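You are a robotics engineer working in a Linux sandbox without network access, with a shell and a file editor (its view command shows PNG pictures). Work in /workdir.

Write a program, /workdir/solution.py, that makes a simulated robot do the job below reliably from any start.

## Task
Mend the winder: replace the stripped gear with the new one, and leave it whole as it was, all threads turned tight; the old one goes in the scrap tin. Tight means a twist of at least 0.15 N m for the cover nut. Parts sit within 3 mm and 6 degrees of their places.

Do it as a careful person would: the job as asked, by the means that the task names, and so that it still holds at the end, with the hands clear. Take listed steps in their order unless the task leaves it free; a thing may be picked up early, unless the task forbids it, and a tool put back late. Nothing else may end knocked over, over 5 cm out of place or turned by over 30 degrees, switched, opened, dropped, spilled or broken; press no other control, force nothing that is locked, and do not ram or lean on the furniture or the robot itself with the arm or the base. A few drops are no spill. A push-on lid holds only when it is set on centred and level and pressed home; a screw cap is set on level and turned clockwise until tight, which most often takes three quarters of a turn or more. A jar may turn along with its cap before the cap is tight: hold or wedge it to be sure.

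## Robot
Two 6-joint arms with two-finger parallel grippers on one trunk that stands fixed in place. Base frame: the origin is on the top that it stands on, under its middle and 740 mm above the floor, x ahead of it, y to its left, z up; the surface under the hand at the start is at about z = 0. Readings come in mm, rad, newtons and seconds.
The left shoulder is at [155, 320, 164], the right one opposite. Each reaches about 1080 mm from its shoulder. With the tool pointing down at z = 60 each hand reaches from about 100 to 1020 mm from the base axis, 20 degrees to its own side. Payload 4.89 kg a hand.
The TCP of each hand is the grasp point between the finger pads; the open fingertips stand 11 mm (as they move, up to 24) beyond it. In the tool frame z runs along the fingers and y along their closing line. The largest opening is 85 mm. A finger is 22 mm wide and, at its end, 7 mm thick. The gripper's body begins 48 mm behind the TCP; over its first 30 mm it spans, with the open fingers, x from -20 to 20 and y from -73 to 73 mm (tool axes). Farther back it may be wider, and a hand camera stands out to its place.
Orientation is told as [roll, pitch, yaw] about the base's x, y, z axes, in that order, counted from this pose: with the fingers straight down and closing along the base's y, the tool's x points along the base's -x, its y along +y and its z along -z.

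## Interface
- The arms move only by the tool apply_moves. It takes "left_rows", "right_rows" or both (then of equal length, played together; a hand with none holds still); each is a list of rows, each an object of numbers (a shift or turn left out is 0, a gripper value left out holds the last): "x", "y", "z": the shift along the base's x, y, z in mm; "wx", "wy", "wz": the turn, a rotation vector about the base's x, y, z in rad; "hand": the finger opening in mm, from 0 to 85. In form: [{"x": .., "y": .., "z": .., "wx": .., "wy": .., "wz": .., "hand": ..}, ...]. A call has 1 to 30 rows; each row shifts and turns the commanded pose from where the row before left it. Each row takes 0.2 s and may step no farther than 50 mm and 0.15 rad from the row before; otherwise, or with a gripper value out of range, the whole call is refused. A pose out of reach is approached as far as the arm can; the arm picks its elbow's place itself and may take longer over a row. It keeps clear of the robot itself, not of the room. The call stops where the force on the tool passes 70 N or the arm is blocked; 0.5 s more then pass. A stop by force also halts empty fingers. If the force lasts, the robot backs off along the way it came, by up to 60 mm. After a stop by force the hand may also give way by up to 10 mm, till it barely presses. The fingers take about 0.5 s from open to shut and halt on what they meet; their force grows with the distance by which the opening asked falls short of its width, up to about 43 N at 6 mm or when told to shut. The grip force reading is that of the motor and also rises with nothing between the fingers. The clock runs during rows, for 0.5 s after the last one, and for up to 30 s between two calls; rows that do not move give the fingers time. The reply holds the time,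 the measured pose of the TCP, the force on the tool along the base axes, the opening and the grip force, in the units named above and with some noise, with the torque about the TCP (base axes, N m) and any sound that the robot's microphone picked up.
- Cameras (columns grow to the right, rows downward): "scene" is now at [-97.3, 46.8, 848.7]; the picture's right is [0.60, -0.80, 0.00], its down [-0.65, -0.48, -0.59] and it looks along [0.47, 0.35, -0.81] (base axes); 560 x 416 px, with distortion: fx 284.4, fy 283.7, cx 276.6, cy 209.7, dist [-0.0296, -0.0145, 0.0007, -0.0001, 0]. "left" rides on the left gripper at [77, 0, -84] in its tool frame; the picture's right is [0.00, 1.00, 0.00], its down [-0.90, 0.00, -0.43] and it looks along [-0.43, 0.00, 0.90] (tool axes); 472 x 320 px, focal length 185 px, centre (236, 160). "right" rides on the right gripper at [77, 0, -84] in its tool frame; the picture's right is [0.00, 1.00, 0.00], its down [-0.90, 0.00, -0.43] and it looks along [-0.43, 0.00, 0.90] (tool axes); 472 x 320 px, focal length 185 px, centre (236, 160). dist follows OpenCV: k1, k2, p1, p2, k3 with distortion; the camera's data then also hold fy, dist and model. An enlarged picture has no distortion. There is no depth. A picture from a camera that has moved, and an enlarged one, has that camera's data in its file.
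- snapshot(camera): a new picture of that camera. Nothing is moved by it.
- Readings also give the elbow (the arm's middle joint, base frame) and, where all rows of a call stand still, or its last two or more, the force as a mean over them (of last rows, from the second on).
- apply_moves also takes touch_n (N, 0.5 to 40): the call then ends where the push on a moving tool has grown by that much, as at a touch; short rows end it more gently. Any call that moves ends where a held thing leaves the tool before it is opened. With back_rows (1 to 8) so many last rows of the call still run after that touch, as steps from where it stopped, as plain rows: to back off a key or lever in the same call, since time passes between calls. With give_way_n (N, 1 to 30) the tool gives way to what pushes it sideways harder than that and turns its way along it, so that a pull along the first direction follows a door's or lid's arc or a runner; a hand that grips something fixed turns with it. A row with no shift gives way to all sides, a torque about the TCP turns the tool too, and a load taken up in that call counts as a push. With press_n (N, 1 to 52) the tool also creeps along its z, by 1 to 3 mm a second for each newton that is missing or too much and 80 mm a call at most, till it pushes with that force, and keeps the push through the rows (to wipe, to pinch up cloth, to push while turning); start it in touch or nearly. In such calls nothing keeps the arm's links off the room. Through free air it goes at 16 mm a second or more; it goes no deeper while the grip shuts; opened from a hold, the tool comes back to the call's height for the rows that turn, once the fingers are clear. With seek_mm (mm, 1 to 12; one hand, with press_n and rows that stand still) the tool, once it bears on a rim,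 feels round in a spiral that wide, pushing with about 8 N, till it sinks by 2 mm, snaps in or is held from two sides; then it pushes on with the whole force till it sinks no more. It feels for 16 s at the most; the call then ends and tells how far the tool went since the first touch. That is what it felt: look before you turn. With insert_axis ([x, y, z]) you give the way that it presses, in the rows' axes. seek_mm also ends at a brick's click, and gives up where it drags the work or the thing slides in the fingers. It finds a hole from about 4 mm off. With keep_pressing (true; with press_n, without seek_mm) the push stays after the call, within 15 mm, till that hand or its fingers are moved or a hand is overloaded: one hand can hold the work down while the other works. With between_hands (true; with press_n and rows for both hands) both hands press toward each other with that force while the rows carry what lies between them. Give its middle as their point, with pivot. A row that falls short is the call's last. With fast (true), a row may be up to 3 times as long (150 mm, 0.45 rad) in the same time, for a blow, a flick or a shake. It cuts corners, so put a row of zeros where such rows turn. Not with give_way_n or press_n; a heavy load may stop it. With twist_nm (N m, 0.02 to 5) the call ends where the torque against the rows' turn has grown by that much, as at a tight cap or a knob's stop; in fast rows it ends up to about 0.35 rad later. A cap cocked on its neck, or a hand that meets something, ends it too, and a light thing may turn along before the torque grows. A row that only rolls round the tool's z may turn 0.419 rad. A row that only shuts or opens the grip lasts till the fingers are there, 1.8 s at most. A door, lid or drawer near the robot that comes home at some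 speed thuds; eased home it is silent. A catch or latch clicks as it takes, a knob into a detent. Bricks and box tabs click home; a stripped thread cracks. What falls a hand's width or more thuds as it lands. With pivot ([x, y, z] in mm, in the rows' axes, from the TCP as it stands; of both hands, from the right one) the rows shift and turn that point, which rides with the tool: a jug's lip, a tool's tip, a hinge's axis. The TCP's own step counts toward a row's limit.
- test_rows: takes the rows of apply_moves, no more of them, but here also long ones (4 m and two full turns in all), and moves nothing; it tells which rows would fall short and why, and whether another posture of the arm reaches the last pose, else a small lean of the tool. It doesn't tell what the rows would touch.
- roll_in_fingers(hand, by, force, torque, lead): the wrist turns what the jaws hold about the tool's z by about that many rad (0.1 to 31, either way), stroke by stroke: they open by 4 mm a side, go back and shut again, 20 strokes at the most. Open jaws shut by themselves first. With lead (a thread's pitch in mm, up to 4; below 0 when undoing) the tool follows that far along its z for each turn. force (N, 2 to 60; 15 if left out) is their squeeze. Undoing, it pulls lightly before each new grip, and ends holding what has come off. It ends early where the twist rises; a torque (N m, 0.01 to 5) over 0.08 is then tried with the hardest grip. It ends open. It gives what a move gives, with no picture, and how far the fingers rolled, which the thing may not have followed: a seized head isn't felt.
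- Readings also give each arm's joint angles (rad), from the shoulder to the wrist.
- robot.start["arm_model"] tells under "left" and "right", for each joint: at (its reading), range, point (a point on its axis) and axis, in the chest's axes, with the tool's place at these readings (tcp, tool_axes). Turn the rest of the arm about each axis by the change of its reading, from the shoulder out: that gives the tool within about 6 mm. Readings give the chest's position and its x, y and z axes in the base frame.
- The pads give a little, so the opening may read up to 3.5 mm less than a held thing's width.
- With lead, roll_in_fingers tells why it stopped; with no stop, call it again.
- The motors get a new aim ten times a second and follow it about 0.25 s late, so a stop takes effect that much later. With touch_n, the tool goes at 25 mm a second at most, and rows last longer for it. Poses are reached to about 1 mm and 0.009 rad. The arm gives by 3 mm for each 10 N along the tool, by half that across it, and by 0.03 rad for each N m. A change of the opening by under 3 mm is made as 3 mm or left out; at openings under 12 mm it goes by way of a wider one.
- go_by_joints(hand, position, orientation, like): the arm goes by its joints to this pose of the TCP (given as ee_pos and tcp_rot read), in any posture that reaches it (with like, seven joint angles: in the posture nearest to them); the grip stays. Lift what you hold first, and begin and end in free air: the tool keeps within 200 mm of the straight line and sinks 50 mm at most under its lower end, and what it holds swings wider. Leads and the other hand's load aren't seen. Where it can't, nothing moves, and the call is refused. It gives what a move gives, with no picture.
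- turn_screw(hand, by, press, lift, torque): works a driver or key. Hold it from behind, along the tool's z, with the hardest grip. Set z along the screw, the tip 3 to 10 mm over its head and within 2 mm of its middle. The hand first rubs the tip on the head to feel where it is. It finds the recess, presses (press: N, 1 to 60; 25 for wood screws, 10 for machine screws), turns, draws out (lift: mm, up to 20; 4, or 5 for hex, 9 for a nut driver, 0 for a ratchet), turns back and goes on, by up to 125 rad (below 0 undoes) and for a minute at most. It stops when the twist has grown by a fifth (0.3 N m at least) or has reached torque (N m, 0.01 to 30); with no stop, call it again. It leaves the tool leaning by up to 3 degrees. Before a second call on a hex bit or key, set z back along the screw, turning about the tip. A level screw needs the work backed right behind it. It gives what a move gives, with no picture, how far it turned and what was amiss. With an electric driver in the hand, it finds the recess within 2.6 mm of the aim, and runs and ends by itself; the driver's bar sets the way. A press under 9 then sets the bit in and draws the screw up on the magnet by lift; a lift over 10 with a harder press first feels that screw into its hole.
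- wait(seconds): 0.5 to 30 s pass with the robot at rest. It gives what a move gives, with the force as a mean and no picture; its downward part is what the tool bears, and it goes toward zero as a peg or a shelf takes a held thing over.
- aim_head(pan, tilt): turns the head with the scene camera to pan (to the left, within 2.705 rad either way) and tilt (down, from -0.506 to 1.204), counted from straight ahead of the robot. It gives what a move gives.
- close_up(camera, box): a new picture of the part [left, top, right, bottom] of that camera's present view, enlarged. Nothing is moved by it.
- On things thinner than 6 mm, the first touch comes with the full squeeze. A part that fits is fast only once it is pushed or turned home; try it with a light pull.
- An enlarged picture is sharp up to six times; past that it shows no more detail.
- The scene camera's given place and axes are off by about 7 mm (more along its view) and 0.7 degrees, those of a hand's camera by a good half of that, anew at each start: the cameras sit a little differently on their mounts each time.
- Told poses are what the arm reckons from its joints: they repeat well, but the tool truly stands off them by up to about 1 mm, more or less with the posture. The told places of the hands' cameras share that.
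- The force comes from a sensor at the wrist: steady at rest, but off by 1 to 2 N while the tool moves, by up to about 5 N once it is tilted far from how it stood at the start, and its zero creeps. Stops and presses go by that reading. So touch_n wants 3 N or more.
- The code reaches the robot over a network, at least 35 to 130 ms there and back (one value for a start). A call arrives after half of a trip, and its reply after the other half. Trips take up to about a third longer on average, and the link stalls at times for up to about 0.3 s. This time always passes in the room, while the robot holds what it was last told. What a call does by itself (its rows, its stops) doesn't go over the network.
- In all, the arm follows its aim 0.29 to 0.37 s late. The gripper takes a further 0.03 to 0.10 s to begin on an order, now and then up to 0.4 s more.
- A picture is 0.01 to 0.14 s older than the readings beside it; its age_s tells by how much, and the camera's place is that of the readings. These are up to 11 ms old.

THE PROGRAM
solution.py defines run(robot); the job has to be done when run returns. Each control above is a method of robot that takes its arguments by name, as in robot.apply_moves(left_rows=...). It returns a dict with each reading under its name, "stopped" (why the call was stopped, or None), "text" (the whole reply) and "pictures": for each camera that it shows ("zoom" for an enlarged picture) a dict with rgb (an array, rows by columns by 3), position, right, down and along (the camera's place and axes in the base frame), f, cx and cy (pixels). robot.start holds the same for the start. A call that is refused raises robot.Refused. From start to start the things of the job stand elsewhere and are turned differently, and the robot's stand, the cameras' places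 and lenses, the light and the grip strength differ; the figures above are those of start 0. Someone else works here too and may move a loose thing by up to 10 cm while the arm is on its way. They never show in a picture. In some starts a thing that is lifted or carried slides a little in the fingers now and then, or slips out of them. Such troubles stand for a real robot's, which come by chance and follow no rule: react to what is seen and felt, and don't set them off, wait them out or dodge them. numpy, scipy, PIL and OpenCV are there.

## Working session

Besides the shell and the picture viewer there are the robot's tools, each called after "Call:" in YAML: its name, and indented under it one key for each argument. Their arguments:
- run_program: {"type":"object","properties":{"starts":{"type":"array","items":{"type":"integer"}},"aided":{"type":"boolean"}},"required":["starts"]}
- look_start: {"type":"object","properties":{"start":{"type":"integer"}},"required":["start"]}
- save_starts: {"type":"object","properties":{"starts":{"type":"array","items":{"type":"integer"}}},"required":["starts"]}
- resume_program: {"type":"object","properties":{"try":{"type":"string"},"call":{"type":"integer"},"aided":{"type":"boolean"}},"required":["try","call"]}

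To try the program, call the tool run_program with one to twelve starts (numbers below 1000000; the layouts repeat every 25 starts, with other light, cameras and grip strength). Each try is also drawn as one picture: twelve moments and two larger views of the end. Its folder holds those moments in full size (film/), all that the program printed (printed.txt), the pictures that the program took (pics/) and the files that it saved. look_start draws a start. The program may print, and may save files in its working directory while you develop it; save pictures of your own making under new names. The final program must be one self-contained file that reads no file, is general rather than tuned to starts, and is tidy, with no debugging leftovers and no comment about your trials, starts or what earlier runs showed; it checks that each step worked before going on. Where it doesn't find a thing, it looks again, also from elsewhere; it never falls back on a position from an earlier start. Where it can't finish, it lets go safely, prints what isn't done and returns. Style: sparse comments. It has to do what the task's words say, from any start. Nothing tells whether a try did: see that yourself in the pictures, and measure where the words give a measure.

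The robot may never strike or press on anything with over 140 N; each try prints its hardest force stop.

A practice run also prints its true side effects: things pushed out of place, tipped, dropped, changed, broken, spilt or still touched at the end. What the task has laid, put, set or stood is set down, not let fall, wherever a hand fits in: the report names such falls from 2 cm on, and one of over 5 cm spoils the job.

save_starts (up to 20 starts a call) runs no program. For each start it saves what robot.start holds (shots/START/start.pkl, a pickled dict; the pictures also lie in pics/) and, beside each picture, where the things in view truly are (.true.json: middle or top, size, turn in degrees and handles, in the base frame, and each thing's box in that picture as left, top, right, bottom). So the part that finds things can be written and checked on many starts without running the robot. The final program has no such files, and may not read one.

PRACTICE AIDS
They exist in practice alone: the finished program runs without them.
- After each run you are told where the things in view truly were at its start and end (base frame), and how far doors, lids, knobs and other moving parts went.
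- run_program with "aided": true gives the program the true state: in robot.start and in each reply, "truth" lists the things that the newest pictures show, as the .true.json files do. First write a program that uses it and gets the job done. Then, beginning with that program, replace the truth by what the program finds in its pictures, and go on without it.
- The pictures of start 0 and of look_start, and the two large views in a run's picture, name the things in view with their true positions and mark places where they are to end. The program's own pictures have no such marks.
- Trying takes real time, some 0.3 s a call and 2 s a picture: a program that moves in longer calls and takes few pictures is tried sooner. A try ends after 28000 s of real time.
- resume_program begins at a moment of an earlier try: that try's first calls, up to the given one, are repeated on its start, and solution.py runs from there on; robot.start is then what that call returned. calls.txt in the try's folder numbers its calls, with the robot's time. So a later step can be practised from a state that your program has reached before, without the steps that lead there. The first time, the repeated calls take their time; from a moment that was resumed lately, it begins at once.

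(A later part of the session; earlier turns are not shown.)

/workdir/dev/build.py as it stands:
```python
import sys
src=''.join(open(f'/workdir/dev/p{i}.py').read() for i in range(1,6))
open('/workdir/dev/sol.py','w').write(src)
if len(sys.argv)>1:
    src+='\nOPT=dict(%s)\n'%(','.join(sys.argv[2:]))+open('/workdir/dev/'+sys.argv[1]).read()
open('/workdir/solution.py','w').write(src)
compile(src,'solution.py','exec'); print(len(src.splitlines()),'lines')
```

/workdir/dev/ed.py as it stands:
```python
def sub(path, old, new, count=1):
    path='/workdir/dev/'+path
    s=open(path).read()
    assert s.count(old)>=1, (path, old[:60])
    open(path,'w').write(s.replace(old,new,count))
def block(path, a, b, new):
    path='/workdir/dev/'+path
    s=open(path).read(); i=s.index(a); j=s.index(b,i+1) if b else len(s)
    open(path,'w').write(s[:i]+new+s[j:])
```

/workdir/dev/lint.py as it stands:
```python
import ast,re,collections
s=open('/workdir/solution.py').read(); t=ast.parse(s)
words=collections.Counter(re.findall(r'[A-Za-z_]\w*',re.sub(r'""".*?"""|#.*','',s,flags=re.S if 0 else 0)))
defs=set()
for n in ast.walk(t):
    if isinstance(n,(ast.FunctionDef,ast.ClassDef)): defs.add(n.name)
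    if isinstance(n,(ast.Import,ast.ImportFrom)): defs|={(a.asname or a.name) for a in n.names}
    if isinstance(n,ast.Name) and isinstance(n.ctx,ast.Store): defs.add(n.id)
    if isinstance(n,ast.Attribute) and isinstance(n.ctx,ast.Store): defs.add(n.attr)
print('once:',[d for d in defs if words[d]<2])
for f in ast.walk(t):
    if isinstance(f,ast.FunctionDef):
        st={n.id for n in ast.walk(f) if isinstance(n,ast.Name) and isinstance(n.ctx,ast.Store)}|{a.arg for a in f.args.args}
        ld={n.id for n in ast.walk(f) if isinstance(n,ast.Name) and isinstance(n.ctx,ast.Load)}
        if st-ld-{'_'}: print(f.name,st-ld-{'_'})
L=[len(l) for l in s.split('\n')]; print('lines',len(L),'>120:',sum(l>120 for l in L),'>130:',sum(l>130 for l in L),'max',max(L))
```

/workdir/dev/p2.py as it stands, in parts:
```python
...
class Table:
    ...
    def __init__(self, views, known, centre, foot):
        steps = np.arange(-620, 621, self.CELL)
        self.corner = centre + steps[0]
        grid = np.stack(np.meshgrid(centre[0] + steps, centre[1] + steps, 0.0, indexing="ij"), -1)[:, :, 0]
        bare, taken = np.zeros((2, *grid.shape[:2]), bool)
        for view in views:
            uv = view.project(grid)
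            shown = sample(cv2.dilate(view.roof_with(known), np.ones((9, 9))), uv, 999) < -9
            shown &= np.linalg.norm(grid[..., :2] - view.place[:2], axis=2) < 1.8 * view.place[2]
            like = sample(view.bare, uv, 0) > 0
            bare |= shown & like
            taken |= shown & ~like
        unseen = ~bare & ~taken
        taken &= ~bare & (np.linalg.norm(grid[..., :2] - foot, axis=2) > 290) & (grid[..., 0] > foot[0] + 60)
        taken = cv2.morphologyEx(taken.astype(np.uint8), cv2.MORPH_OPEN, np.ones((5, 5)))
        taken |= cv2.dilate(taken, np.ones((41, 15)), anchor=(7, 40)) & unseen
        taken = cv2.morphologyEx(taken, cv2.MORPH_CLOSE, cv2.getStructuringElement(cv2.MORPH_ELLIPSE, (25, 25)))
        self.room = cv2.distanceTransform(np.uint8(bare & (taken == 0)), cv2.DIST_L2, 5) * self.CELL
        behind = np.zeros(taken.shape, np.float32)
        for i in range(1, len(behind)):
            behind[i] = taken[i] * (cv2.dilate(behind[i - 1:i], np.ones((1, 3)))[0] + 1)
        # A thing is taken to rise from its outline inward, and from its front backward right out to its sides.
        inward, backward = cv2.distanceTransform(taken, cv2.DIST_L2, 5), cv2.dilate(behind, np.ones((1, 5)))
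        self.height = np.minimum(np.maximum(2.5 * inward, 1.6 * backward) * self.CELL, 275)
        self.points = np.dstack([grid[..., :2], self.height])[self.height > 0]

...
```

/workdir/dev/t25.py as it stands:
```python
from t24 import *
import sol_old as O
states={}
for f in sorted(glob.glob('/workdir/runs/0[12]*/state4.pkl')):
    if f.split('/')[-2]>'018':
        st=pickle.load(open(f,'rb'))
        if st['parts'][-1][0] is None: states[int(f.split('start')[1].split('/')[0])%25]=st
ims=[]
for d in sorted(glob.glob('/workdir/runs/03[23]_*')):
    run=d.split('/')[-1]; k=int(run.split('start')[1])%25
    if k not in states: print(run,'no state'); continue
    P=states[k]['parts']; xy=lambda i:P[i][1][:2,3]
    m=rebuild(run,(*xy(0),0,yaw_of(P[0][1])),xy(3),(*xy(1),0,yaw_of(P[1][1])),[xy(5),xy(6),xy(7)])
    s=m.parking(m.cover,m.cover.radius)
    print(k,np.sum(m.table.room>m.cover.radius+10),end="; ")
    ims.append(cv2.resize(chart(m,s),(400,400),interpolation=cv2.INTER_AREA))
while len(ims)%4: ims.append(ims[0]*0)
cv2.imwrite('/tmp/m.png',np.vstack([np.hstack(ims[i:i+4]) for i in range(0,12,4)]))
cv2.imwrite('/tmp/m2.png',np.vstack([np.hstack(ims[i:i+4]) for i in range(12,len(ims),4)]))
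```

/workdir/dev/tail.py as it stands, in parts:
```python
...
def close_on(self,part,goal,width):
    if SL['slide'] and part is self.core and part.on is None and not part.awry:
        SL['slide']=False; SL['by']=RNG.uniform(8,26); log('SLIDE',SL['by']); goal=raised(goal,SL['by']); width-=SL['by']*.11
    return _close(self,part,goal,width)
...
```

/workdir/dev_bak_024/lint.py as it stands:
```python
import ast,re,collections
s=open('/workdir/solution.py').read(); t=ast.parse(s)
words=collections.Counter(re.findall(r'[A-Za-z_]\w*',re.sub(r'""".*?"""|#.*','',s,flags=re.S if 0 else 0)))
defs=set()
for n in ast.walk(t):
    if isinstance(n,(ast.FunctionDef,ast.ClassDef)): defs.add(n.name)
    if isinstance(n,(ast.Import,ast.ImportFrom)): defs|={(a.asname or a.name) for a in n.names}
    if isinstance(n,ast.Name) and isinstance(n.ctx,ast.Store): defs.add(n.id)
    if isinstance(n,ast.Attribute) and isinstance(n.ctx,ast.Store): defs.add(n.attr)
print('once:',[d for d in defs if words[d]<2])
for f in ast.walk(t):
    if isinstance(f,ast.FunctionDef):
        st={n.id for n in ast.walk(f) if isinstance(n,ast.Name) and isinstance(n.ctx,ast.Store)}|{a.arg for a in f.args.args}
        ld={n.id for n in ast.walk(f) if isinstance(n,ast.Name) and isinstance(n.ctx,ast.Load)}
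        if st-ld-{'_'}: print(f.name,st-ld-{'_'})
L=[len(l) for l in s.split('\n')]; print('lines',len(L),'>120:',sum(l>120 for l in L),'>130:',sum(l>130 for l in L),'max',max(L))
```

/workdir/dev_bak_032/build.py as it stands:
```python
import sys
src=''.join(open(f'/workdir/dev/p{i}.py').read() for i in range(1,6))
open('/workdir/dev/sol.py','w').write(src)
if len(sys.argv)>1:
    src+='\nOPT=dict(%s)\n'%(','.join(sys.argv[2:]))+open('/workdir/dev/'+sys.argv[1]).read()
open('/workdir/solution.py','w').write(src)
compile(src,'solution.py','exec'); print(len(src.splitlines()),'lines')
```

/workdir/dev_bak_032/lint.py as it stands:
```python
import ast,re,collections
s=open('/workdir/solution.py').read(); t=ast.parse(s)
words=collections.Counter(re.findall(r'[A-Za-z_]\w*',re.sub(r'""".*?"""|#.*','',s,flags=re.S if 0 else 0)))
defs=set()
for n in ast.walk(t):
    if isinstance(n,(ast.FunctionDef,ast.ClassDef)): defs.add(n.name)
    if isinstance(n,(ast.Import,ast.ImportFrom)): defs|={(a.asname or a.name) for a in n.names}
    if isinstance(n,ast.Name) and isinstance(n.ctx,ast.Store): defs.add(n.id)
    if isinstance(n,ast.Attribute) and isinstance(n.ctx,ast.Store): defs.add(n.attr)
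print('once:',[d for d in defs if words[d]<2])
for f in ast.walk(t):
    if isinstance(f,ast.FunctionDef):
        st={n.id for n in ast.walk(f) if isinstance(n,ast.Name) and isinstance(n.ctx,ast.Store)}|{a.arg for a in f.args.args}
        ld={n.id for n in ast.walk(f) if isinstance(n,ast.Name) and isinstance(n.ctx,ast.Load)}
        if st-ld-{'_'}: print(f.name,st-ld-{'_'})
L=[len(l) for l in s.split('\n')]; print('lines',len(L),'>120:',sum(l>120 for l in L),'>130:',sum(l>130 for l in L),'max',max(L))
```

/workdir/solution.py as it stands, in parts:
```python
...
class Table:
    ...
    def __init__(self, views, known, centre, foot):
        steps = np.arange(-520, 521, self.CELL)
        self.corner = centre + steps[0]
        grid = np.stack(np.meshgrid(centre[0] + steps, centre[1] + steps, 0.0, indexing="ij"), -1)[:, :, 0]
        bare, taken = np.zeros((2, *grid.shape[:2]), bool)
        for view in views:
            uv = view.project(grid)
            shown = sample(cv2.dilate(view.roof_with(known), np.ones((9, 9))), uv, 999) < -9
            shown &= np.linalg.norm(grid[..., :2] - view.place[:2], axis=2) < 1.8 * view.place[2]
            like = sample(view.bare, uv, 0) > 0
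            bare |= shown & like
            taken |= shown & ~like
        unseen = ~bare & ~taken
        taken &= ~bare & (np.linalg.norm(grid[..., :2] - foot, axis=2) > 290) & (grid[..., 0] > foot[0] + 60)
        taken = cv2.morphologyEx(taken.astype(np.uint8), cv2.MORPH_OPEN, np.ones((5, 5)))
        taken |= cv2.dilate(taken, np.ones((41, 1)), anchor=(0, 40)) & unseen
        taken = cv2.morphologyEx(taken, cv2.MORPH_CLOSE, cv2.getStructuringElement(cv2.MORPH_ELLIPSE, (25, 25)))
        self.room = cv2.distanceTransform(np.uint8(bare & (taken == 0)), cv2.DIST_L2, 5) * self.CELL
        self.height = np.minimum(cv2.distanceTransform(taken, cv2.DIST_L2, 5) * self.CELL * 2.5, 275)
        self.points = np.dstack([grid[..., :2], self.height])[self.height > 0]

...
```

View /tmp/m.png

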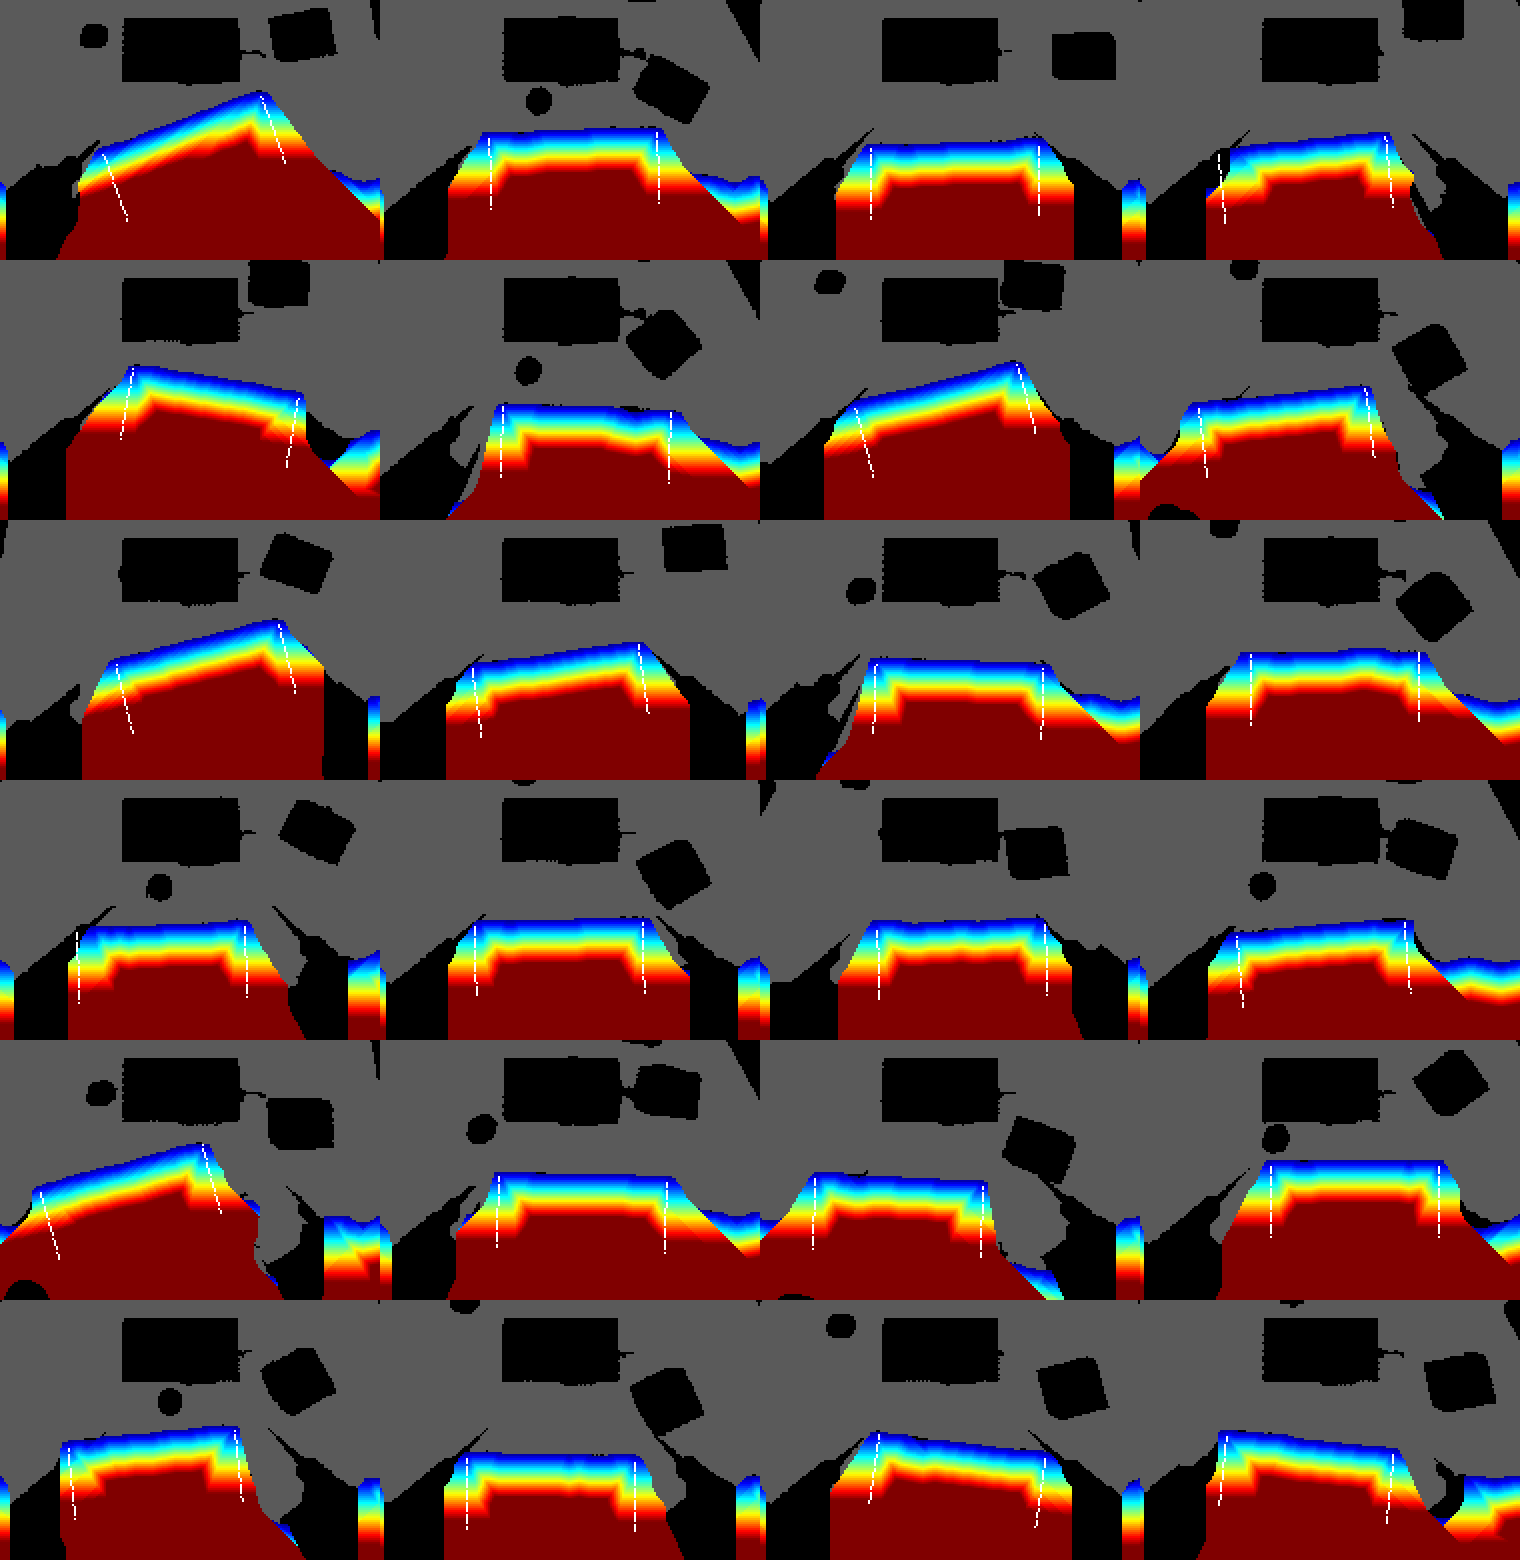

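```bash
cd /workdir/dev; cmp ../solution.py ../solution_032.py && echo "solution.py = clean 032"; python3 - <<'E'
from ed import *
sub('p2.py','np.ones((41, 1)), anchor=(0, 40)','np.ones((41, 15)), anchor=(7, 40)')
E
python3 build.py; cp ../solution_032.py ../solution.py; python3 t28.py | tr '\n' ';'; echo; python3 t25.py; echo; diff <(cat ../dev_bak_032/p[1-5].py) sol.py
```

```text
solution.py = clean 032
1687 lines
8 |  108 136 |   -0   0 |   -0   0;2 |   37  65 |    3   0 |  -10   0;24 |   65  60 |    2   0 |  101  10;4 |  165 585 |    3   0 |  216 188;19 |  103 272 |   10   1 |  224 183;10 |  155 259 |   18  21 |   14  10;13 |  126 208 |    9   1 |  109  42;16 |  155 262 |   11   7 |    1   0;21 |  102 103 |    3   0 |  109  71;6 |   65 128 |   10  10 |  142  70;0 |  148 188 |   -5   0 |  224 260;9 |   28 139 |   19  91 |    3   0;1 |  215 429 |    2   0 |  265 255;3 |  102 135 |    2   0 |  175 151;5 |  128 175 |   -5   0 |  133 134;7 |   80 200 |   11   6 |  175  89;11 |  127 248 |   14  12 |   27  28;12 |   71 137 |    3   0 |   -5   0;14 |  165 294 |    1   0 |   -1   0;15 |   94 161 |   -5   0 |   -8   0;17 |  193 487 |    2   0 |    2   0;18 |  140 208 |  -10   0 |  166 119;20 |   57 105 |   19  14 |  109  51;23 |  202 305 |   -5   0 |   -5   0;
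8 3182; 2 2903; 24 2731; 4 3859; 19 3839; 10 3187; 13 3251; 16 3031; 21 3485; 6 3518; 0 2921; 9 2661; 1 2956; 3 3087; 5 3681; 7 3056; 11 2652; 12 2469; 14 3322; 15 3338; 17 2908; 18 3249; 20 2177; 23 3060; 
135c135
< TABLE_COLOUR = np.float32([150, 140, 115])
---
> TABLE_COLOUR, SHADE_TINT = np.float32([150, 140, 115]), np.float32([0.04, 0.015, -0.055])
166a167
>         ratio -= np.clip(-ratio.mean(2, keepdims=True) / 0.25, 0, 1) * SHADE_TINT
494a496,500
>     def play(self):
>         """How far it can sink in the fingers."""
>         return self.height - self.pinch[2]
> 
>     @property
496,497c502,503
<         """How much higher it is carried, since it may sink in the fingers."""
<         return 0.6 * (self.height - self.pinch[2])
---
>         """How much higher it is carried for that."""
>         return 0.6 * self.play
560c566
<         steps = np.arange(-520, 521, self.CELL)
---
>         steps = np.arange(-620, 621, self.CELL)
574c580
<         taken |= cv2.dilate(taken, np.ones((41, 1)), anchor=(0, 40)) & unseen
---
>         taken |= cv2.dilate(taken, np.ones((41, 15)), anchor=(7, 40)) & unseen
577c583,588
<         self.height = np.minimum(cv2.distanceTransform(taken, cv2.DIST_L2, 5) * self.CELL * 2.5, 275)
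---
>         behind = np.zeros(taken.shape, np.float32)
>         for i in range(1, len(behind)):
>             behind[i] = taken[i] * (cv2.dilate(behind[i - 1:i], np.ones((1, 3)))[0] + 1)
>         # A thing is taken to rise from its outline inward, and from its front backward right out to its sides.
>         inward, backward = cv2.distanceTransform(taken, cv2.DIST_L2, 5), cv2.dilate(behind, np.ones((1, 5)))
>         self.height = np.minimum(np.maximum(2.5 * inward, 1.6 * backward) * self.CELL, 275)
792a804
> ROOMY = 1000  # cells of the chart on which the cover has room
1012a1025,1028
>         for lookout in LOOKOUTS[1:]:
>             if np.sum(self.table.room > self.cover.radius + 10) < ROOMY:
>                 wide.append(self.look_out(*lookout))
>                 self.map_table(wide)
1256c1272
<         """Measures how the part lies in the fingers: it may have slid sideways or down, but not up."""
---
>         """Measures how far the part has slid sideways or down in the fingers; tells whether it is still held well."""
1264,1265c1280,1281
<         sinks = np.arange(0, part.slack * 1.3, 4) if part is self.core else (0,)
<         stages = [((0,), (0,), 0.1, 1.0, 0.55), (sideways, sinks, 2.0, part.slack + 11, 0.45),
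---
>         sinks = np.arange(0, part.play, 4) if part is self.core else (0,)
>         stages = [((0,), (0,), 0.1, 1.0, 0.55), (sideways, sinks, 2.0, part.play + 6, 0.45),
1275c1291
<                 return True
---
>                 return slide[2] > -part.slack - 5
1397c1413
<             limit += part.slack
---
>             limit += part.play
1407c1423
<         steps = np.arange(-400, 401, 20.0)
---
>         steps = np.arange(-500, 501, 20.0)
1414c1430
<         usable &= (reach > 290) & (reach < 640) & (spots[:, 0] > 130)
---
>         usable &= (reach > 290) & (reach < 760) & (spots[:, 0] > 130)
1416c1432
<         cost += np.maximum(0, 50 - gap) / 15 + np.maximum(0, 80 - tall_gap) / 30
---
>         cost += np.maximum(0, 50 - gap) / 15 + np.maximum(0, 80 - tall_gap) / 30 + np.maximum(0, reach - 620) / 20
1556c1572,1573
<         angle, _ = self.roll(high)
---
>         angle = high - hand.wrist_at(goal)
>         self.roll(high)
```

```bash
cd /workdir/dev; time python3 t23.py 034 2>&1 | cut -c1-170 | tail -25; python3 t23.py 02[02] 2>&1 | cut -c1-170 | tail -25; python3 lint.py
```

```text
034_start136/v014_core.pkl [(False, [-0.4, -0.1, 45.0]), (np.False_, [-0.3, 0.3, -0.2])]
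034_start136/v015_core.pkl [(False, [-0.3, 0.5, 45.1]), (np.False_, [-0.0, 0.8, -0.0])]
034_start136/v016_core.pkl [(True, [-2.2, 0.9, 5.4]), (np.False_, [-0.7, 0.9, 1.0])]
034_start136/v017_core.pkl [(False, [-0.4, 0.0, 44.8]), (np.False_, [-0.3, 0.4, -0.5])]
034_start136/v018_core.pkl [(True, [-2.2, 0.7, 6.0]), (np.False_, [-0.7, 0.9, 1.3])]
034_start136/v019_core.pkl [(False, [-0.2, 0.4, 45.1]), (np.False_, [-0.5, 0.8, 0.9])]
034_start136/v020_core.pkl [(False, [-0.0, 0.7, 45.1]), (np.False_, [0.2, 1.0, -0.1])]
034_start136/v021_core.pkl [(False, [0.2, 0.4, 45.1]), (np.False_, [0.3, 0.6, -0.2])]
034_start136/v022_core.pkl [(False, [0.3, 0.6, 48.7]), (np.False_, [-0.5, 1.0, 1.5])]
winding core 33 ok [26. 24.] rms old [ 0.74  0.61 21.04] new [0.55 0.67 0.57]
cover nut 48 ok [48. 48.] rms old [0.85 0.5  0.41] new [0.85 0.5  0.41]
gear cover 24 ok [24. 24.] rms old [0.93 0.56 0.39] new [0.93 0.56 0.39]
stripped gear 12 ok [12. 12.] rms old [0.67 0.61 0.32] new [0.67 0.61 0.32]
gear 12 ok [12. 12.] rms old [0.7  0.47 0.34] new [0.7  0.47 0.34]
winding core 48 ok [48. 48.] rms old [0.6  0.57 0.52] new [0.6  0.57 0.52]
cover nut 83 ok [78. 78.] rms old [0.75 0.55 2.24] new [0.75 0.55 2.24]
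gear cover 30 ok [30. 30.] rms old [0.84 0.57 0.38] new [0.84 0.57 0.38]
stripped gear 17 ok [17. 17.] rms old [0.48 0.46 0.33] new [0.48 0.46 0.33]
gear 16 ok [16. 16.] rms old [0.74 0.34 0.25] new [0.74 0.34 0.25]
once: ['run']
lines 1671 >120: 0 >130: 0 max 120
real	0m15.917s
user	0m15.594s
sys	0m0.172s
```

```bash
cd /workdir/dev; sed -i "s/RNG.uniform(8,26)/RNG.uniform(30,43)/" tail.py; python3 build.py; python3 lint.py; python3 build.py tail.py cap=1800 slide=0.6 chance=0.2 "drop={'core':1,'nut':1,'cover':1,'new gear':1}"
```

```text
1687 lines
once: ['run']
lines 1688 >120: 0 >130: 0 max 120
1817 lines
```

Call:
run_program:
  starts: [165,172,152,160,151,167,158,161,163,164,171,169]
  aided: true

```text
start 165: the program ran to its end; ended at 589 s after 396 calls; force stops 0; side effects: none; picture: runs/035_start165/film.png
truly, at the start (base frame, mm): crank wheel middle [310.0, 120.0, 46.0], turned -90.0 degrees; spindle pinion middle [310.0, 240.0, 43.0], turned -90.0 degrees; gear middle [429.0, 72.0, 11.0], turned -74.0 degrees; gear cover middle [310.0, 217.0, 55.0], turned -90.0 degrees; cover nut middle [256.0, 200.0, 58.0], turned -90.0 degrees; cover nut middle [364.0, 200.0, 58.0], turned -90.0 degrees; winding core middle [310.0, 240.0, 91.0], turned -90.0 degrees; stripped gear middle [310.0, 200.0, 31.0], turned -90.0 degrees; scrap tin top [293.0, 491.0, 4.0], turned -54.0 degrees; leaflet middle [581.0, 263.0, 133.0], turned -90.0 degrees; practice yarn middle [690.0, 550.0, 44.0], turned -76.0 degrees; scrap tin middle [293.0, 491.0, 12.0], turned -54.0 degrees; ball winder middle [310.0, 185.0, 55.0], turned -90.0 degrees; spares box middle [690.0, 740.0, 60.0], turned -86.0 degrees
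truly, at the end (base frame, mm): crank wheel middle [309.0, 120.0, 46.0], turned -90.0 degrees; gear middle [309.0, 201.0, 31.0], turned -120.0 degrees; gear cover middle [309.0, 218.0, 54.0], turned -90.0 degrees; cover nut middle [255.0, 200.0, 58.0], turned -30.0 degrees; cover nut middle [363.0, 200.0, 58.0], turned 90.0 degrees; winding core middle [309.0, 240.0, 91.0], turned -96.0 degrees; stripped gear middle [293.0, 490.0, 15.0], turned -45.0 degrees; scrap tin top [293.0, 491.0, 4.0], turned -54.0 degrees; ball winder middle [309.0, 186.0, 55.0], turned -90.0 degrees; leaflet middle [581.0, 263.0, 133.0], turned -90.0 degrees; scrap tin middle [293.0, 491.0, 12.0], turned -54.0 degrees; spares box middle [690.0, -370.0, 60.0], turned -93.0 degrees
A cover nut is tightened to 0.32 N m.
A cover nut is tightened to 0.47 N m.
Setback: the core left the fingers.
The winder is mended.
t 589.0 real 2887 tests 42 views 86

start 172: the program ran to its end; ended at 640 s after 493 calls; force stops 0; side effects: none; picture: runs/035_start172/film.png
truly, at the start (base frame, mm): crank wheel middle [310.0, 120.0, 46.0], turned -90.0 degrees; spindle pinion middle [310.0, 240.0, 43.0], turned -90.0 degrees; gear middle [457.0, 154.0, 11.0], turned -12.0 degrees; gear cover middle [310.0, 217.0, 55.0], turned -90.0 degrees; cover nut middle [256.0, 200.0, 58.0], turned -90.0 degrees; cover nut middle [364.0, 200.0, 58.0], turned -90.0 degrees; winding core middle [310.0, 240.0, 91.0], turned -90.0 degrees; stripped gear middle [310.0, 200.0, 31.0], turned -90.0 degrees; scrap tin top [275.0, 458.0, 4.0], turned -86.0 degrees; leaflet middle [627.0, 81.0, 133.0], turned -93.0 degrees; ball winder middle [310.0, 185.0, 55.0], turned -90.0 degrees; scrap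 tin middle [275.0, 458.0, 12.0], turned -86.0 degrees; practice yarn middle [690.0, 550.0, 44.0], turned -76.0 degrees
truly, at the end (base frame, mm): crank wheel middle [310.0, 120.0, 46.0], turned -90.0 degrees; gear middle [310.0, 200.0, 31.0], turned -72.0 degrees; gear cover middle [311.0, 217.0, 54.0], turned -90.0 degrees; cover nut middle [256.0, 200.0, 58.0], turned 8.0 degrees; cover nut middle [364.0, 200.0, 58.0], turned 58.0 degrees; winding core middle [310.0, 240.0, 91.0], turned -84.0 degrees; stripped gear middle [277.0, 457.0, 15.0], turned 0.0 degrees; scrap tin top [275.0, 458.0, 4.0], turned -86.0 degrees; ball winder middle [310.0, 185.0, 55.0], turned -90.0 degrees; scrap tin middle [275.0, 458.0, 12.0], turned -86.0 degrees; spares box middle [690.0, -370.0, 60.0], turned -93.0 degrees; leaflet middle [627.0, 81.0, 133.0], turned -93.0 degrees
Setback: the nut left the fingers.
A cover nut is tightened to 0.32 N m.
A cover nut is tightened to 0.40 N m.
The winder is mended.
t 640.3 real 3029 tests 132 views 93

start 152: the program ran to its end; ended at 877 s after 599 calls; force stops 0; side effects: none; picture: runs/035_start152/film.png
truly, at the start (base frame, mm): crank wheel middle [260.0, 170.0, 46.0], turned -90.0 degrees; gear middle [387.0, 176.0, 11.0], turned -85.0 degrees; gear cover middle [260.0, 267.0, 55.0], turned -90.0 degrees; cover nut middle [206.0, 250.0, 58.0], turned -90.0 degrees; cover nut middle [314.0, 250.0, 58.0], turned -90.0 degrees; winding core middle [260.0, 290.0, 91.0], turned -90.0 degrees; stripped gear middle [260.0, 250.0, 31.0], turned -90.0 degrees; scrap tin top [355.0, 493.0, 4.0], turned -121.0 degrees; practice yarn middle [640.0, 600.0, 44.0], turned -76.0 degrees; scrap tin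 middle [355.0, 493.0, 12.0], turned -121.0 degrees; spares box middle [640.0, 790.0, 60.0], turned -86.0 degrees; leaflet middle [553.0, 263.0, 133.0], turned -88.0 degrees; ball winder middle [260.0, 235.0, 55.0], turned -90.0 degrees
truly, at the end (base frame, mm): crank wheel middle [260.0, 170.0, 46.0], turned -90.0 degrees; gear middle [260.0, 250.0, 31.0], turned 19.0 degrees; gear cover middle [261.0, 268.0, 54.0], turned -90.0 degrees; cover nut middle [206.0, 250.0, 58.0], turned -169.0 degrees; cover nut middle [314.0, 250.0, 58.0], turned 29.0 degrees; winding core middle [260.0, 290.0, 91.0], turned -90.0 degrees; stripped gear middle [354.0, 494.0, 15.0], turned -45.0 degrees; scrap tin top [355.0, 493.0, 4.0], turned -121.0 degrees; ball winder middle [260.0, 235.0, 55.0], turned -90.0 degrees; leaflet middle [553.0, 263.0, 133.0], turned -88.0 degrees; spares box middle [640.0, -320.0, 60.0], turned -93.0 degrees; scrap tin middle [355.0, 493.0, 12.0], turned -121.0 degrees
Setback: the new gear left the fingers.
Setback: the nut left the fingers.
A cover nut is tightened to 0.40 N m.
A cover nut is tightened to 0.33 N m.
The winder is mended.
t 876.7 real 4063 tests 102 views 112

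start 160: the program ran to its end; ended at 891 s after 644 calls; force stops 0; side effects: none; picture: runs/035_start160/film.png
truly, at the start (base frame, mm): crank wheel middle [260.0, 170.0, 46.0], turned -90.0 degrees; gear middle [411.0, 150.0, 11.0], turned -135.0 degrees; gear cover middle [260.0, 267.0, 55.0], turned -90.0 degrees; cover nut middle [206.0, 250.0, 58.0], turned -90.0 degrees; cover nut middle [314.0, 250.0, 58.0], turned -90.0 degrees; winding core middle [260.0, 290.0, 91.0], turned -90.0 degrees; scrap tin top [340.0, 473.0, 4.0], turned -50.0 degrees; leaflet middle [589.0, 292.0, 133.0], turned -92.0 degrees; practice yarn middle [640.0, 600.0, 44.0], turned -76.0 degrees; ball winder middle [260.0, 235.0, 55.0], turned -90.0 degrees; spares box middle [640.0, 790.0, 60.0], turned -86.0 degrees; scrap tin middle [340.0, 473.0, 12.0], turned -50.0 degrees
truly, at the end (base frame, mm): crank wheel middle [259.0, 170.0, 46.0], turned -90.0 degrees; gear middle [259.0, 250.0, 31.0], turned -180.0 degrees; gear cover middle [259.0, 268.0, 54.0], turned -90.0 degrees; cover nut middle [205.0, 250.0, 58.0], turned -109.0 degrees; cover nut middle [313.0, 250.0, 58.0], turned 42.0 degrees; winding core middle [259.0, 290.0, 91.0], turned -75.0 degrees; stripped gear middle [339.0, 473.0, 15.0], turned -45.0 degrees; scrap tin top [340.0, 473.0, 4.0], turned -50.0 degrees; ball winder middle [259.0, 235.0, 55.0], turned -90.0 degrees; scrap tin middle [340.0, 473.0, 12.0], turned -50.0 degrees; spares box middle [640.0, -320.0, 60.0], turned -93.0 degrees; leaflet middle [589.0, 292.0, 133.0], turned -92.0 degrees
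Setback: the cover left the fingers.
Setback: the nut did not catch its thread.
A cover nut is tightened to 0.55 N m.
A cover nut is tightened to 0.43 N m.
Setback: the core left the fingers.
The winder is mended.
t 890.7 real 4165 tests 125 views 120

start 151: the program ran to its end; ended at 624 s after 413 calls; force stops 0; side effects: none; picture: runs/035_start151/film.png
truly, at the start (base frame, mm): crank wheel middle [310.0, 120.0, 46.0], turned -90.0 degrees; spindle pinion middle [310.0, 240.0, 43.0], turned -90.0 degrees; gear middle [452.0, 129.0, 11.0], turned -147.0 degrees; gear cover middle [310.0, 217.0, 55.0], turned -90.0 degrees; cover nut middle [256.0, 200.0, 58.0], turned -90.0 degrees; cover nut middle [364.0, 200.0, 58.0], turned -90.0 degrees; winding core middle [310.0, 240.0, 91.0], turned -90.0 degrees; stripped gear middle [310.0, 200.0, 31.0], turned -90.0 degrees; scrap tin top [316.0, 507.0, 4.0], turned -118.0 degrees; leaflet middle [639.0, 132.0, 133.0], turned -88.0 degrees; scrap tin middle [316.0, 507.0, 12.0], turned -118.0 degrees; ball winder middle [310.0, 185.0, 55.0], turned -90.0 degrees; practice yarn middle [690.0, 550.0, 44.0], turned -76.0 degrees
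truly, at the end (base frame, mm): crank wheel middle [309.0, 120.0, 46.0], turned -90.0 degrees; gear middle [309.0, 200.0, 31.0], turned 167.0 degrees; gear cover middle [309.0, 218.0, 54.0], turned -90.0 degrees; cover nut middle [255.0, 200.0, 58.0], turned 56.0 degrees; cover nut middle [363.0, 200.0, 58.0], turned 49.0 degrees; winding core middle [309.0, 240.0, 91.0], turned -83.0 degrees; stripped gear middle [314.0, 506.0, 15.0], turned -45.0 degrees; scrap tin top [316.0, 507.0, 4.0], turned -118.0 degrees; ball winder middle [309.0, 185.0, 55.0], turned -90.0 degrees; scrap tin middle [316.0, 507.0, 12.0], turned -118.0 degrees; spares box middle [690.0, -370.0, 60.0], turned -93.0 degrees; leaflet middle [639.0, 132.0, 133.0], turned -88.0 degrees
Setback: the nut left the fingers.
A cover nut is tightened to 0.31 N m.
A cover nut is tightened to 0.40 N m.
The winder is mended.
t 624.4 real 3134 tests 46 views 93

start 167: the program ran to its end; ended at 620 s after 396 calls; force stops 0; side effects: none; picture: runs/035_start167/film.png
truly, at the start (base frame, mm): crank wheel middle [310.0, 120.0, 46.0], turned -90.0 degrees; spindle pinion middle [310.0, 240.0, 43.0], turned -90.0 degrees; gear middle [439.0, 154.0, 11.0], turned -75.0 degrees; gear cover middle [310.0, 217.0, 55.0], turned -90.0 degrees; cover nut middle [256.0, 200.0, 58.0], turned -90.0 degrees; cover nut middle [364.0, 200.0, 58.0], turned -90.0 degrees; winding core middle [310.0, 240.0, 91.0], turned -90.0 degrees; stripped gear middle [310.0, 200.0, 31.0], turned -90.0 degrees; scrap tin top [381.0, 460.0, 4.0], turned -60.0 degrees; leaflet middle [615.0, 115.0, 133.0], turned -84.0 degrees; scrap tin middle [381.0, 460.0, 12.0], turned -60.0 degrees; ball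 winder middle [310.0, 185.0, 55.0], turned -90.0 degrees; practice yarn middle [690.0, 550.0, 44.0], turned -76.0 degrees
truly, at the end (base frame, mm): crank wheel middle [309.0, 120.0, 46.0], turned -90.0 degrees; gear middle [309.0, 200.0, 31.0], turned -120.0 degrees; gear cover middle [309.0, 218.0, 55.0], turned -90.0 degrees; cover nut middle [255.0, 200.0, 58.0], turned 26.0 degrees; cover nut middle [363.0, 200.0, 58.0], turned 9.0 degrees; winding core middle [309.0, 240.0, 91.0], turned 46.0 degrees; stripped gear middle [381.0, 459.0, 15.0], turned -45.0 degrees; scrap tin top [381.0, 460.0, 4.0], turned -60.0 degrees; ball winder middle [309.0, 186.0, 55.0], turned -90.0 degrees; scrap tin middle [381.0, 460.0, 12.0], turned -60.0 degrees; leaflet middle [615.0, 115.0, 133.0], turned -84.0 degrees; spares box middle [690.0, -370.0, 60.0], turned -93.0 degrees
Setback: the core left the fingers.
A cover nut is tightened to 0.34 N m.
A cover nut is tightened to 0.36 N m.
The winder is mended.
t 619.8 real 3026 tests 48 views 89

start 158: the program ran to its end; ended at 691 s after 523 calls; force stops 0; side effects: none; picture: runs/035_start158/film.png
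truly, at the start (base frame, mm): crank wheel middle [310.0, 170.0, 46.0], turned -90.0 degrees; spindle pinion middle [310.0, 290.0, 43.0], turned -90.0 degrees; gear middle [277.0, 18.0, 11.0], turned -109.0 degrees; gear cover middle [310.0, 267.0, 55.0], turned -90.0 degrees; cover nut middle [256.0, 250.0, 58.0], turned -90.0 degrees; cover nut middle [364.0, 250.0, 58.0], turned -90.0 degrees; winding core middle [310.0, 290.0, 91.0], turned -90.0 degrees; stripped gear middle [310.0, 250.0, 31.0], turned -90.0 degrees; scrap tin top [274.0, 520.0, 4.0], turned -80.0 degrees; leaflet middle [575.0, 261.0, 133.0], turned -70.0 degrees; ball winder middle [310.0, 235.0, 55.0], turned -90.0 degrees; practice yarn middle [690.0, 600.0, 44.0], turned -76.0 degrees; scrap tin middle [274.0, 520.0, 12.0], turned -80.0 degrees
truly, at the end (base frame, mm): crank wheel middle [310.0, 171.0, 46.0], turned -90.0 degrees; spindle pinion middle [310.0, 290.0, 43.0], turned -90.0 degrees; gear middle [310.0, 251.0, 31.0], turned -125.0 degrees; gear cover middle [310.0, 269.0, 54.0], turned -90.0 degrees; cover nut middle [256.0, 251.0, 58.0], turned 33.0 degrees; cover nut middle [364.0, 251.0, 58.0], turned -4.0 degrees; winding core middle [412.0, -114.0, 21.0], turned 112.0 degrees; stripped gear middle [276.0, 521.0, 15.0], turned -46.0 degrees; scrap tin top [274.0, 520.0, 4.0], turned -80.0 degrees; spares box middle [690.0, -320.0, 60.0], turned -93.0 degrees; ball winder middle [310.0, 236.0, 55.0], turned -90.0 degrees; leaflet middle [575.0, 261.0, 133.0], turned -70.0 degrees
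Setback: the cover left the fingers.
A cover nut is tightened to 0.35 N m.
A cover nut is tightened to 0.42 N m.
Setback: the core left the fingers.
Setback: the left arm did not get where it was sent.
Setback: the left arm did not get where it was sent.
Setback: the left arm did not get where it was sent.
Setback: the left arm did not get where it was sent.
Setback: the left arm did not get where it was sent.
Setback: the left arm did not get where it was sent.
Setback: the left arm did not get where it was sent.
Stopped, because the left arm did not get where it was sent. Not done: push the core on; check the winder.
t 691.4 real 3194 tests 140 views 82

start 161: the program ran to its end; ended at 623 s after 405 calls; force stops 0; side effects: none; picture: runs/035_start161/film.png
truly, at the start (base frame, mm): crank wheel middle [310.0, 170.0, 46.0], turned -90.0 degrees; spindle pinion middle [310.0, 290.0, 43.0], turned -90.0 degrees; gear middle [319.0, 34.0, 11.0], turned 54.0 degrees; gear cover middle [310.0, 268.0, 55.0], turned -90.0 degrees; cover nut middle [256.0, 250.0, 58.0], turned -90.0 degrees; cover nut middle [364.0, 250.0, 58.0], turned -90.0 degrees; winding core middle [310.0, 290.0, 91.0], turned -90.0 degrees; stripped gear middle [310.0, 250.0, 31.0], turned -90.0 degrees; scrap tin top [389.0, 516.0, 4.0], turned -88.0 degrees; scrap tin middle [389.0, 516.0, 12.0], turned -88.0 degrees; leaflet middle [585.0, 103.0, 133.0], turned -74.0 degrees; ball winder middle [310.0, 235.0, 55.0], turned -90.0 degrees; practice yarn middle [690.0, 600.0, 44.0], turned -76.0 degrees
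truly, at the end (base frame, mm): crank wheel middle [310.0, 170.0, 46.0], turned -90.0 degrees; gear middle [310.0, 250.0, 31.0], turned 40.0 degrees; gear cover middle [311.0, 267.0, 54.0], turned -90.0 degrees; cover nut middle [256.0, 250.0, 58.0], turned 25.0 degrees; cover nut middle [364.0, 250.0, 58.0], turned 73.0 degrees; winding core middle [310.0, 290.0, 91.0], turned -95.0 degrees; stripped gear middle [391.0, 514.0, 15.0], turned -45.0 degrees; scrap tin top [389.0, 516.0, 4.0], turned -88.0 degrees; ball winder middle [310.0, 236.0, 55.0], turned -90.0 degrees; scrap tin middle [389.0, 516.0, 12.0], turned -88.0 degrees; leaflet middle [585.0, 103.0, 133.0], turned -74.0 degrees; spares box middle [690.0, -320.0, 60.0], turned -93.0 degrees
Setback: the cover left the fingers.
A cover nut is tightened to 0.44 N m.
A cover nut is tightened to 0.31 N m.
The winder is mended.
t 623.0 real 3069 tests 42 views 86

start 163: the program ran to its end; ended at 666 s after 410 calls; force stops 0; side effects: none; picture: runs/035_start163/film.png
truly, at the start (base frame, mm): crank wheel middle [310.0, 120.0, 46.0], turned -90.0 degrees; gear middle [241.0, -91.0, 11.0], turned 15.0 degrees; gear cover middle [310.0, 217.0, 55.0], turned -90.0 degrees; cover nut middle [256.0, 200.0, 58.0], turned -90.0 degrees; cover nut middle [364.0, 200.0, 58.0], turned -90.0 degrees; winding core middle [310.0, 240.0, 91.0], turned -90.0 degrees; stripped gear middle [310.0, 200.0, 31.0], turned -90.0 degrees; scrap tin top [250.0, 402.0, 4.0], turned -98.0 degrees; practice yarn middle [690.0, 550.0, 44.0], turned -76.0 degrees; spares box middle [690.0, 740.0, 60.0], turned -86.0 degrees; leaflet middle [580.0, 189.0, 133.0], turned -75.0 degrees; ball winder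 middle [310.0, 185.0, 55.0], turned -90.0 degrees
truly, at the end (base frame, mm): crank wheel middle [310.0, 120.0, 46.0], turned -90.0 degrees; gear middle [311.0, 200.0, 31.0], turned 15.0 degrees; gear cover middle [311.0, 217.0, 54.0], turned -90.0 degrees; cover nut middle [256.0, 200.0, 58.0], turned 27.0 degrees; cover nut middle [364.0, 200.0, 58.0], turned 26.0 degrees; winding core middle [311.0, 240.0, 91.0], turned -90.0 degrees; stripped gear middle [255.0, 399.0, 15.0], turned -1.0 degrees; scrap tin top [250.0, 402.0, 4.0], turned -98.0 degrees; ball winder middle [310.0, 186.0, 55.0], turned -90.0 degrees; leaflet middle [580.0, 189.0, 133.0], turned -75.0 degrees; scrap tin middle [250.0, 402.0, 12.0], turned -98.0 degrees; spares box middle [690.0, -370.0, 60.0], turned -93.0 degrees
Setback: the cover left the fingers.
A cover nut is tightened to 0.37 N m.
Setback: the nut left the fingers.
A cover nut is tightened to 0.39 N m.
The winder is mended.
t 665.6 real 3009 tests 50 views 93

start 164: the program ran to its end; ended at 777 s after 511 calls; force stops 0; side effects: none; picture: runs/035_start164/film.png
truly, at the start (base frame, mm): crank wheel middle [310.0, 120.0, 46.0], turned -90.0 degrees; spindle pinion middle [310.0, 240.0, 43.0], turned -90.0 degrees; gear middle [142.0, 258.0, 11.0], turned 67.0 degrees; gear cover middle [310.0, 217.0, 55.0], turned -90.0 degrees; cover nut middle [256.0, 200.0, 58.0], turned -90.0 degrees; cover nut middle [364.0, 200.0, 58.0], turned -90.0 degrees; winding core middle [310.0, 240.0, 91.0], turned -90.0 degrees; stripped gear middle [310.0, 200.0, 31.0], turned -90.0 degrees; scrap tin top [451.0, 415.0, 4.0], turned -111.0 degrees; leaflet middle [623.0, 73.0, 133.0], turned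 -93.0 degrees; practice yarn middle [690.0, 550.0, 44.0], turned -76.0 degrees; scrap tin middle [451.0, 415.0, 12.0], turned -111.0 degrees; ball winder middle [310.0, 185.0, 55.0], turned -90.0 degrees; spares box middle [690.0, 740.0, 60.0], turned -86.0 degrees
truly, at the end (base frame, mm): crank wheel middle [310.0, 121.0, 46.0], turned -90.0 degrees; gear middle [310.0, 201.0, 31.0], turned 19.0 degrees; gear cover middle [311.0, 219.0, 54.0], turned -90.0 degrees; cover nut middle [256.0, 201.0, 58.0], turned 66.0 degrees; cover nut middle [364.0, 201.0, 58.0], turned 167.0 degrees; winding core middle [310.0, 241.0, 91.0], turned -89.0 degrees; stripped gear middle [452.0, 413.0, 15.0], turned -45.0 degrees; scrap tin top [451.0, 415.0, 4.0], turned -111.0 degrees; ball winder middle [310.0, 186.0, 55.0], turned -90.0 degrees; scrap tin middle [451.0, 415.0, 12.0], turned -111.0 degrees; spares box middle [690.0, -370.0, 60.0], turned -93.0 degrees; leaflet middle [623.0, 73.0, 133.0], turned -93.0 degrees
Setback: the core left the fingers.
Setback: the nut left the fingers.
A cover nut is tightened to 0.54 N m.
A cover nut is tightened to 0.41 N m.
The winder is mended.
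t 777.4 real 3807 tests 65 views 116

start 171: the program ran to its end; ended at 710 s after 438 calls; force stops 0; side effects: none; picture: runs/035_start171/film.png
truly, at the start (base frame, mm): crank wheel middle [310.0, 70.0, 46.0], turned -90.0 degrees; gear middle [105.0, 27.0, 11.0], turned 99.0 degrees; gear cover middle [310.0, 167.0, 55.0], turned -90.0 degrees; cover nut middle [256.0, 150.0, 58.0], turned -90.0 degrees; cover nut middle [364.0, 150.0, 58.0], turned -90.0 degrees; winding core middle [310.0, 190.0, 91.0], turned -90.0 degrees; stripped gear middle [310.0, 150.0, 31.0], turned -90.0 degrees; scrap tin top [292.0, 409.0, 4.0], turned -113.0 degrees; leaflet middle [576.0, 190.0, 133.0], turned -76.0 degrees; spares box middle [690.0, 690.0, 60.0], turned -86.0 degrees; practice yarn middle [690.0, 500.0, 44.0], turned -76.0 degrees; ball winder middle [310.0, 135.0, 55.0], turned -90.0 degrees; scrap tin middle [292.0, 409.0, 12.0], turned -113.0 degrees
truly, at the end (base frame, mm): crank wheel middle [309.0, 70.0, 46.0], turned -90.0 degrees; gear middle [310.0, 151.0, 31.0], turned 99.0 degrees; gear cover middle [310.0, 169.0, 55.0], turned -90.0 degrees; cover nut middle [256.0, 151.0, 58.0], turned 100.0 degrees; cover nut middle [364.0, 150.0, 58.0], turned 64.0 degrees; winding core middle [310.0, 190.0, 91.0], turned -90.0 degrees; stripped gear middle [297.0, 407.0, 15.0], turned 0.0 degrees; scrap tin top [292.0, 409.0, 4.0], turned -113.0 degrees; ball winder middle [309.0, 136.0, 55.0], turned -90.0 degrees; leaflet middle [576.0, 190.0, 133.0], turned -76.0 degrees; scrap tin middle [292.0, 409.0, 12.0], turned -113.0 degrees; spares box middle [690.0, -420.0, 60.0], turned -93.0 degrees
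Setback: the nut left the fingers.
A cover nut is tightened to 0.36 N m.
A cover nut is tightened to 0.36 N m.
The winder is mended.
t 710.1 real 3477 tests 55 views 94

start 169: the program ran to its end; ended at 667 s after 420 calls; force stops 0; side effects: none; picture: runs/035_start169/film.png
truly, at the start (base frame, mm): crank wheel middle [310.0, 120.0, 46.0], turned -90.0 degrees; gear middle [116.0, -29.0, 11.0], turned -169.0 degrees; gear cover middle [310.0, 217.0, 55.0], turned -90.0 degrees; cover nut middle [256.0, 200.0, 58.0], turned -90.0 degrees; cover nut middle [364.0, 200.0, 58.0], turned -90.0 degrees; winding core middle [310.0, 240.0, 91.0], turned -90.0 degrees; stripped gear middle [310.0, 200.0, 31.0], turned -90.0 degrees; scrap tin top [242.0, 415.0, 4.0], turned -93.0 degrees; practice yarn middle [690.0, 550.0, 44.0], turned -76.0 degrees; spares box middle [690.0, 740.0, 60.0], turned -86.0 degrees; ball winder middle [310.0, 185.0, 55.0], turned -90.0 degrees; leaflet middle [575.0, 253.0, 133.0], turned -100.0 degrees
truly, at the end (base frame, mm): crank wheel middle [310.0, 120.0, 46.0], turned -90.0 degrees; gear middle [309.0, 200.0, 31.0], turned -168.0 degrees; gear cover middle [309.0, 217.0, 54.0], turned -90.0 degrees; cover nut middle [255.0, 200.0, 58.0], turned 25.0 degrees; cover nut middle [363.0, 200.0, 58.0], turned 2.0 degrees; winding core middle [310.0, 240.0, 91.0], turned -135.0 degrees; stripped gear middle [242.0, 414.0, 15.0], turned 0.0 degrees; scrap tin top [242.0, 415.0, 4.0], turned -93.0 degrees; ball winder middle [309.0, 185.0, 55.0], turned -90.0 degrees; leaflet middle [575.0, 253.0, 133.0], turned -100.0 degrees; scrap tin middle [242.0, 415.0, 12.0], turned -93.0 degrees; spares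 box middle [690.0, -370.0, 60.0], turned -93.0 degrees
A cover nut is tightened to 0.34 N m.
A cover nut is tightened to 0.30 N m.
Setback: the core left the fingers.
The winder is mended.
t 667.0 real 3173 tests 59 views 92
```

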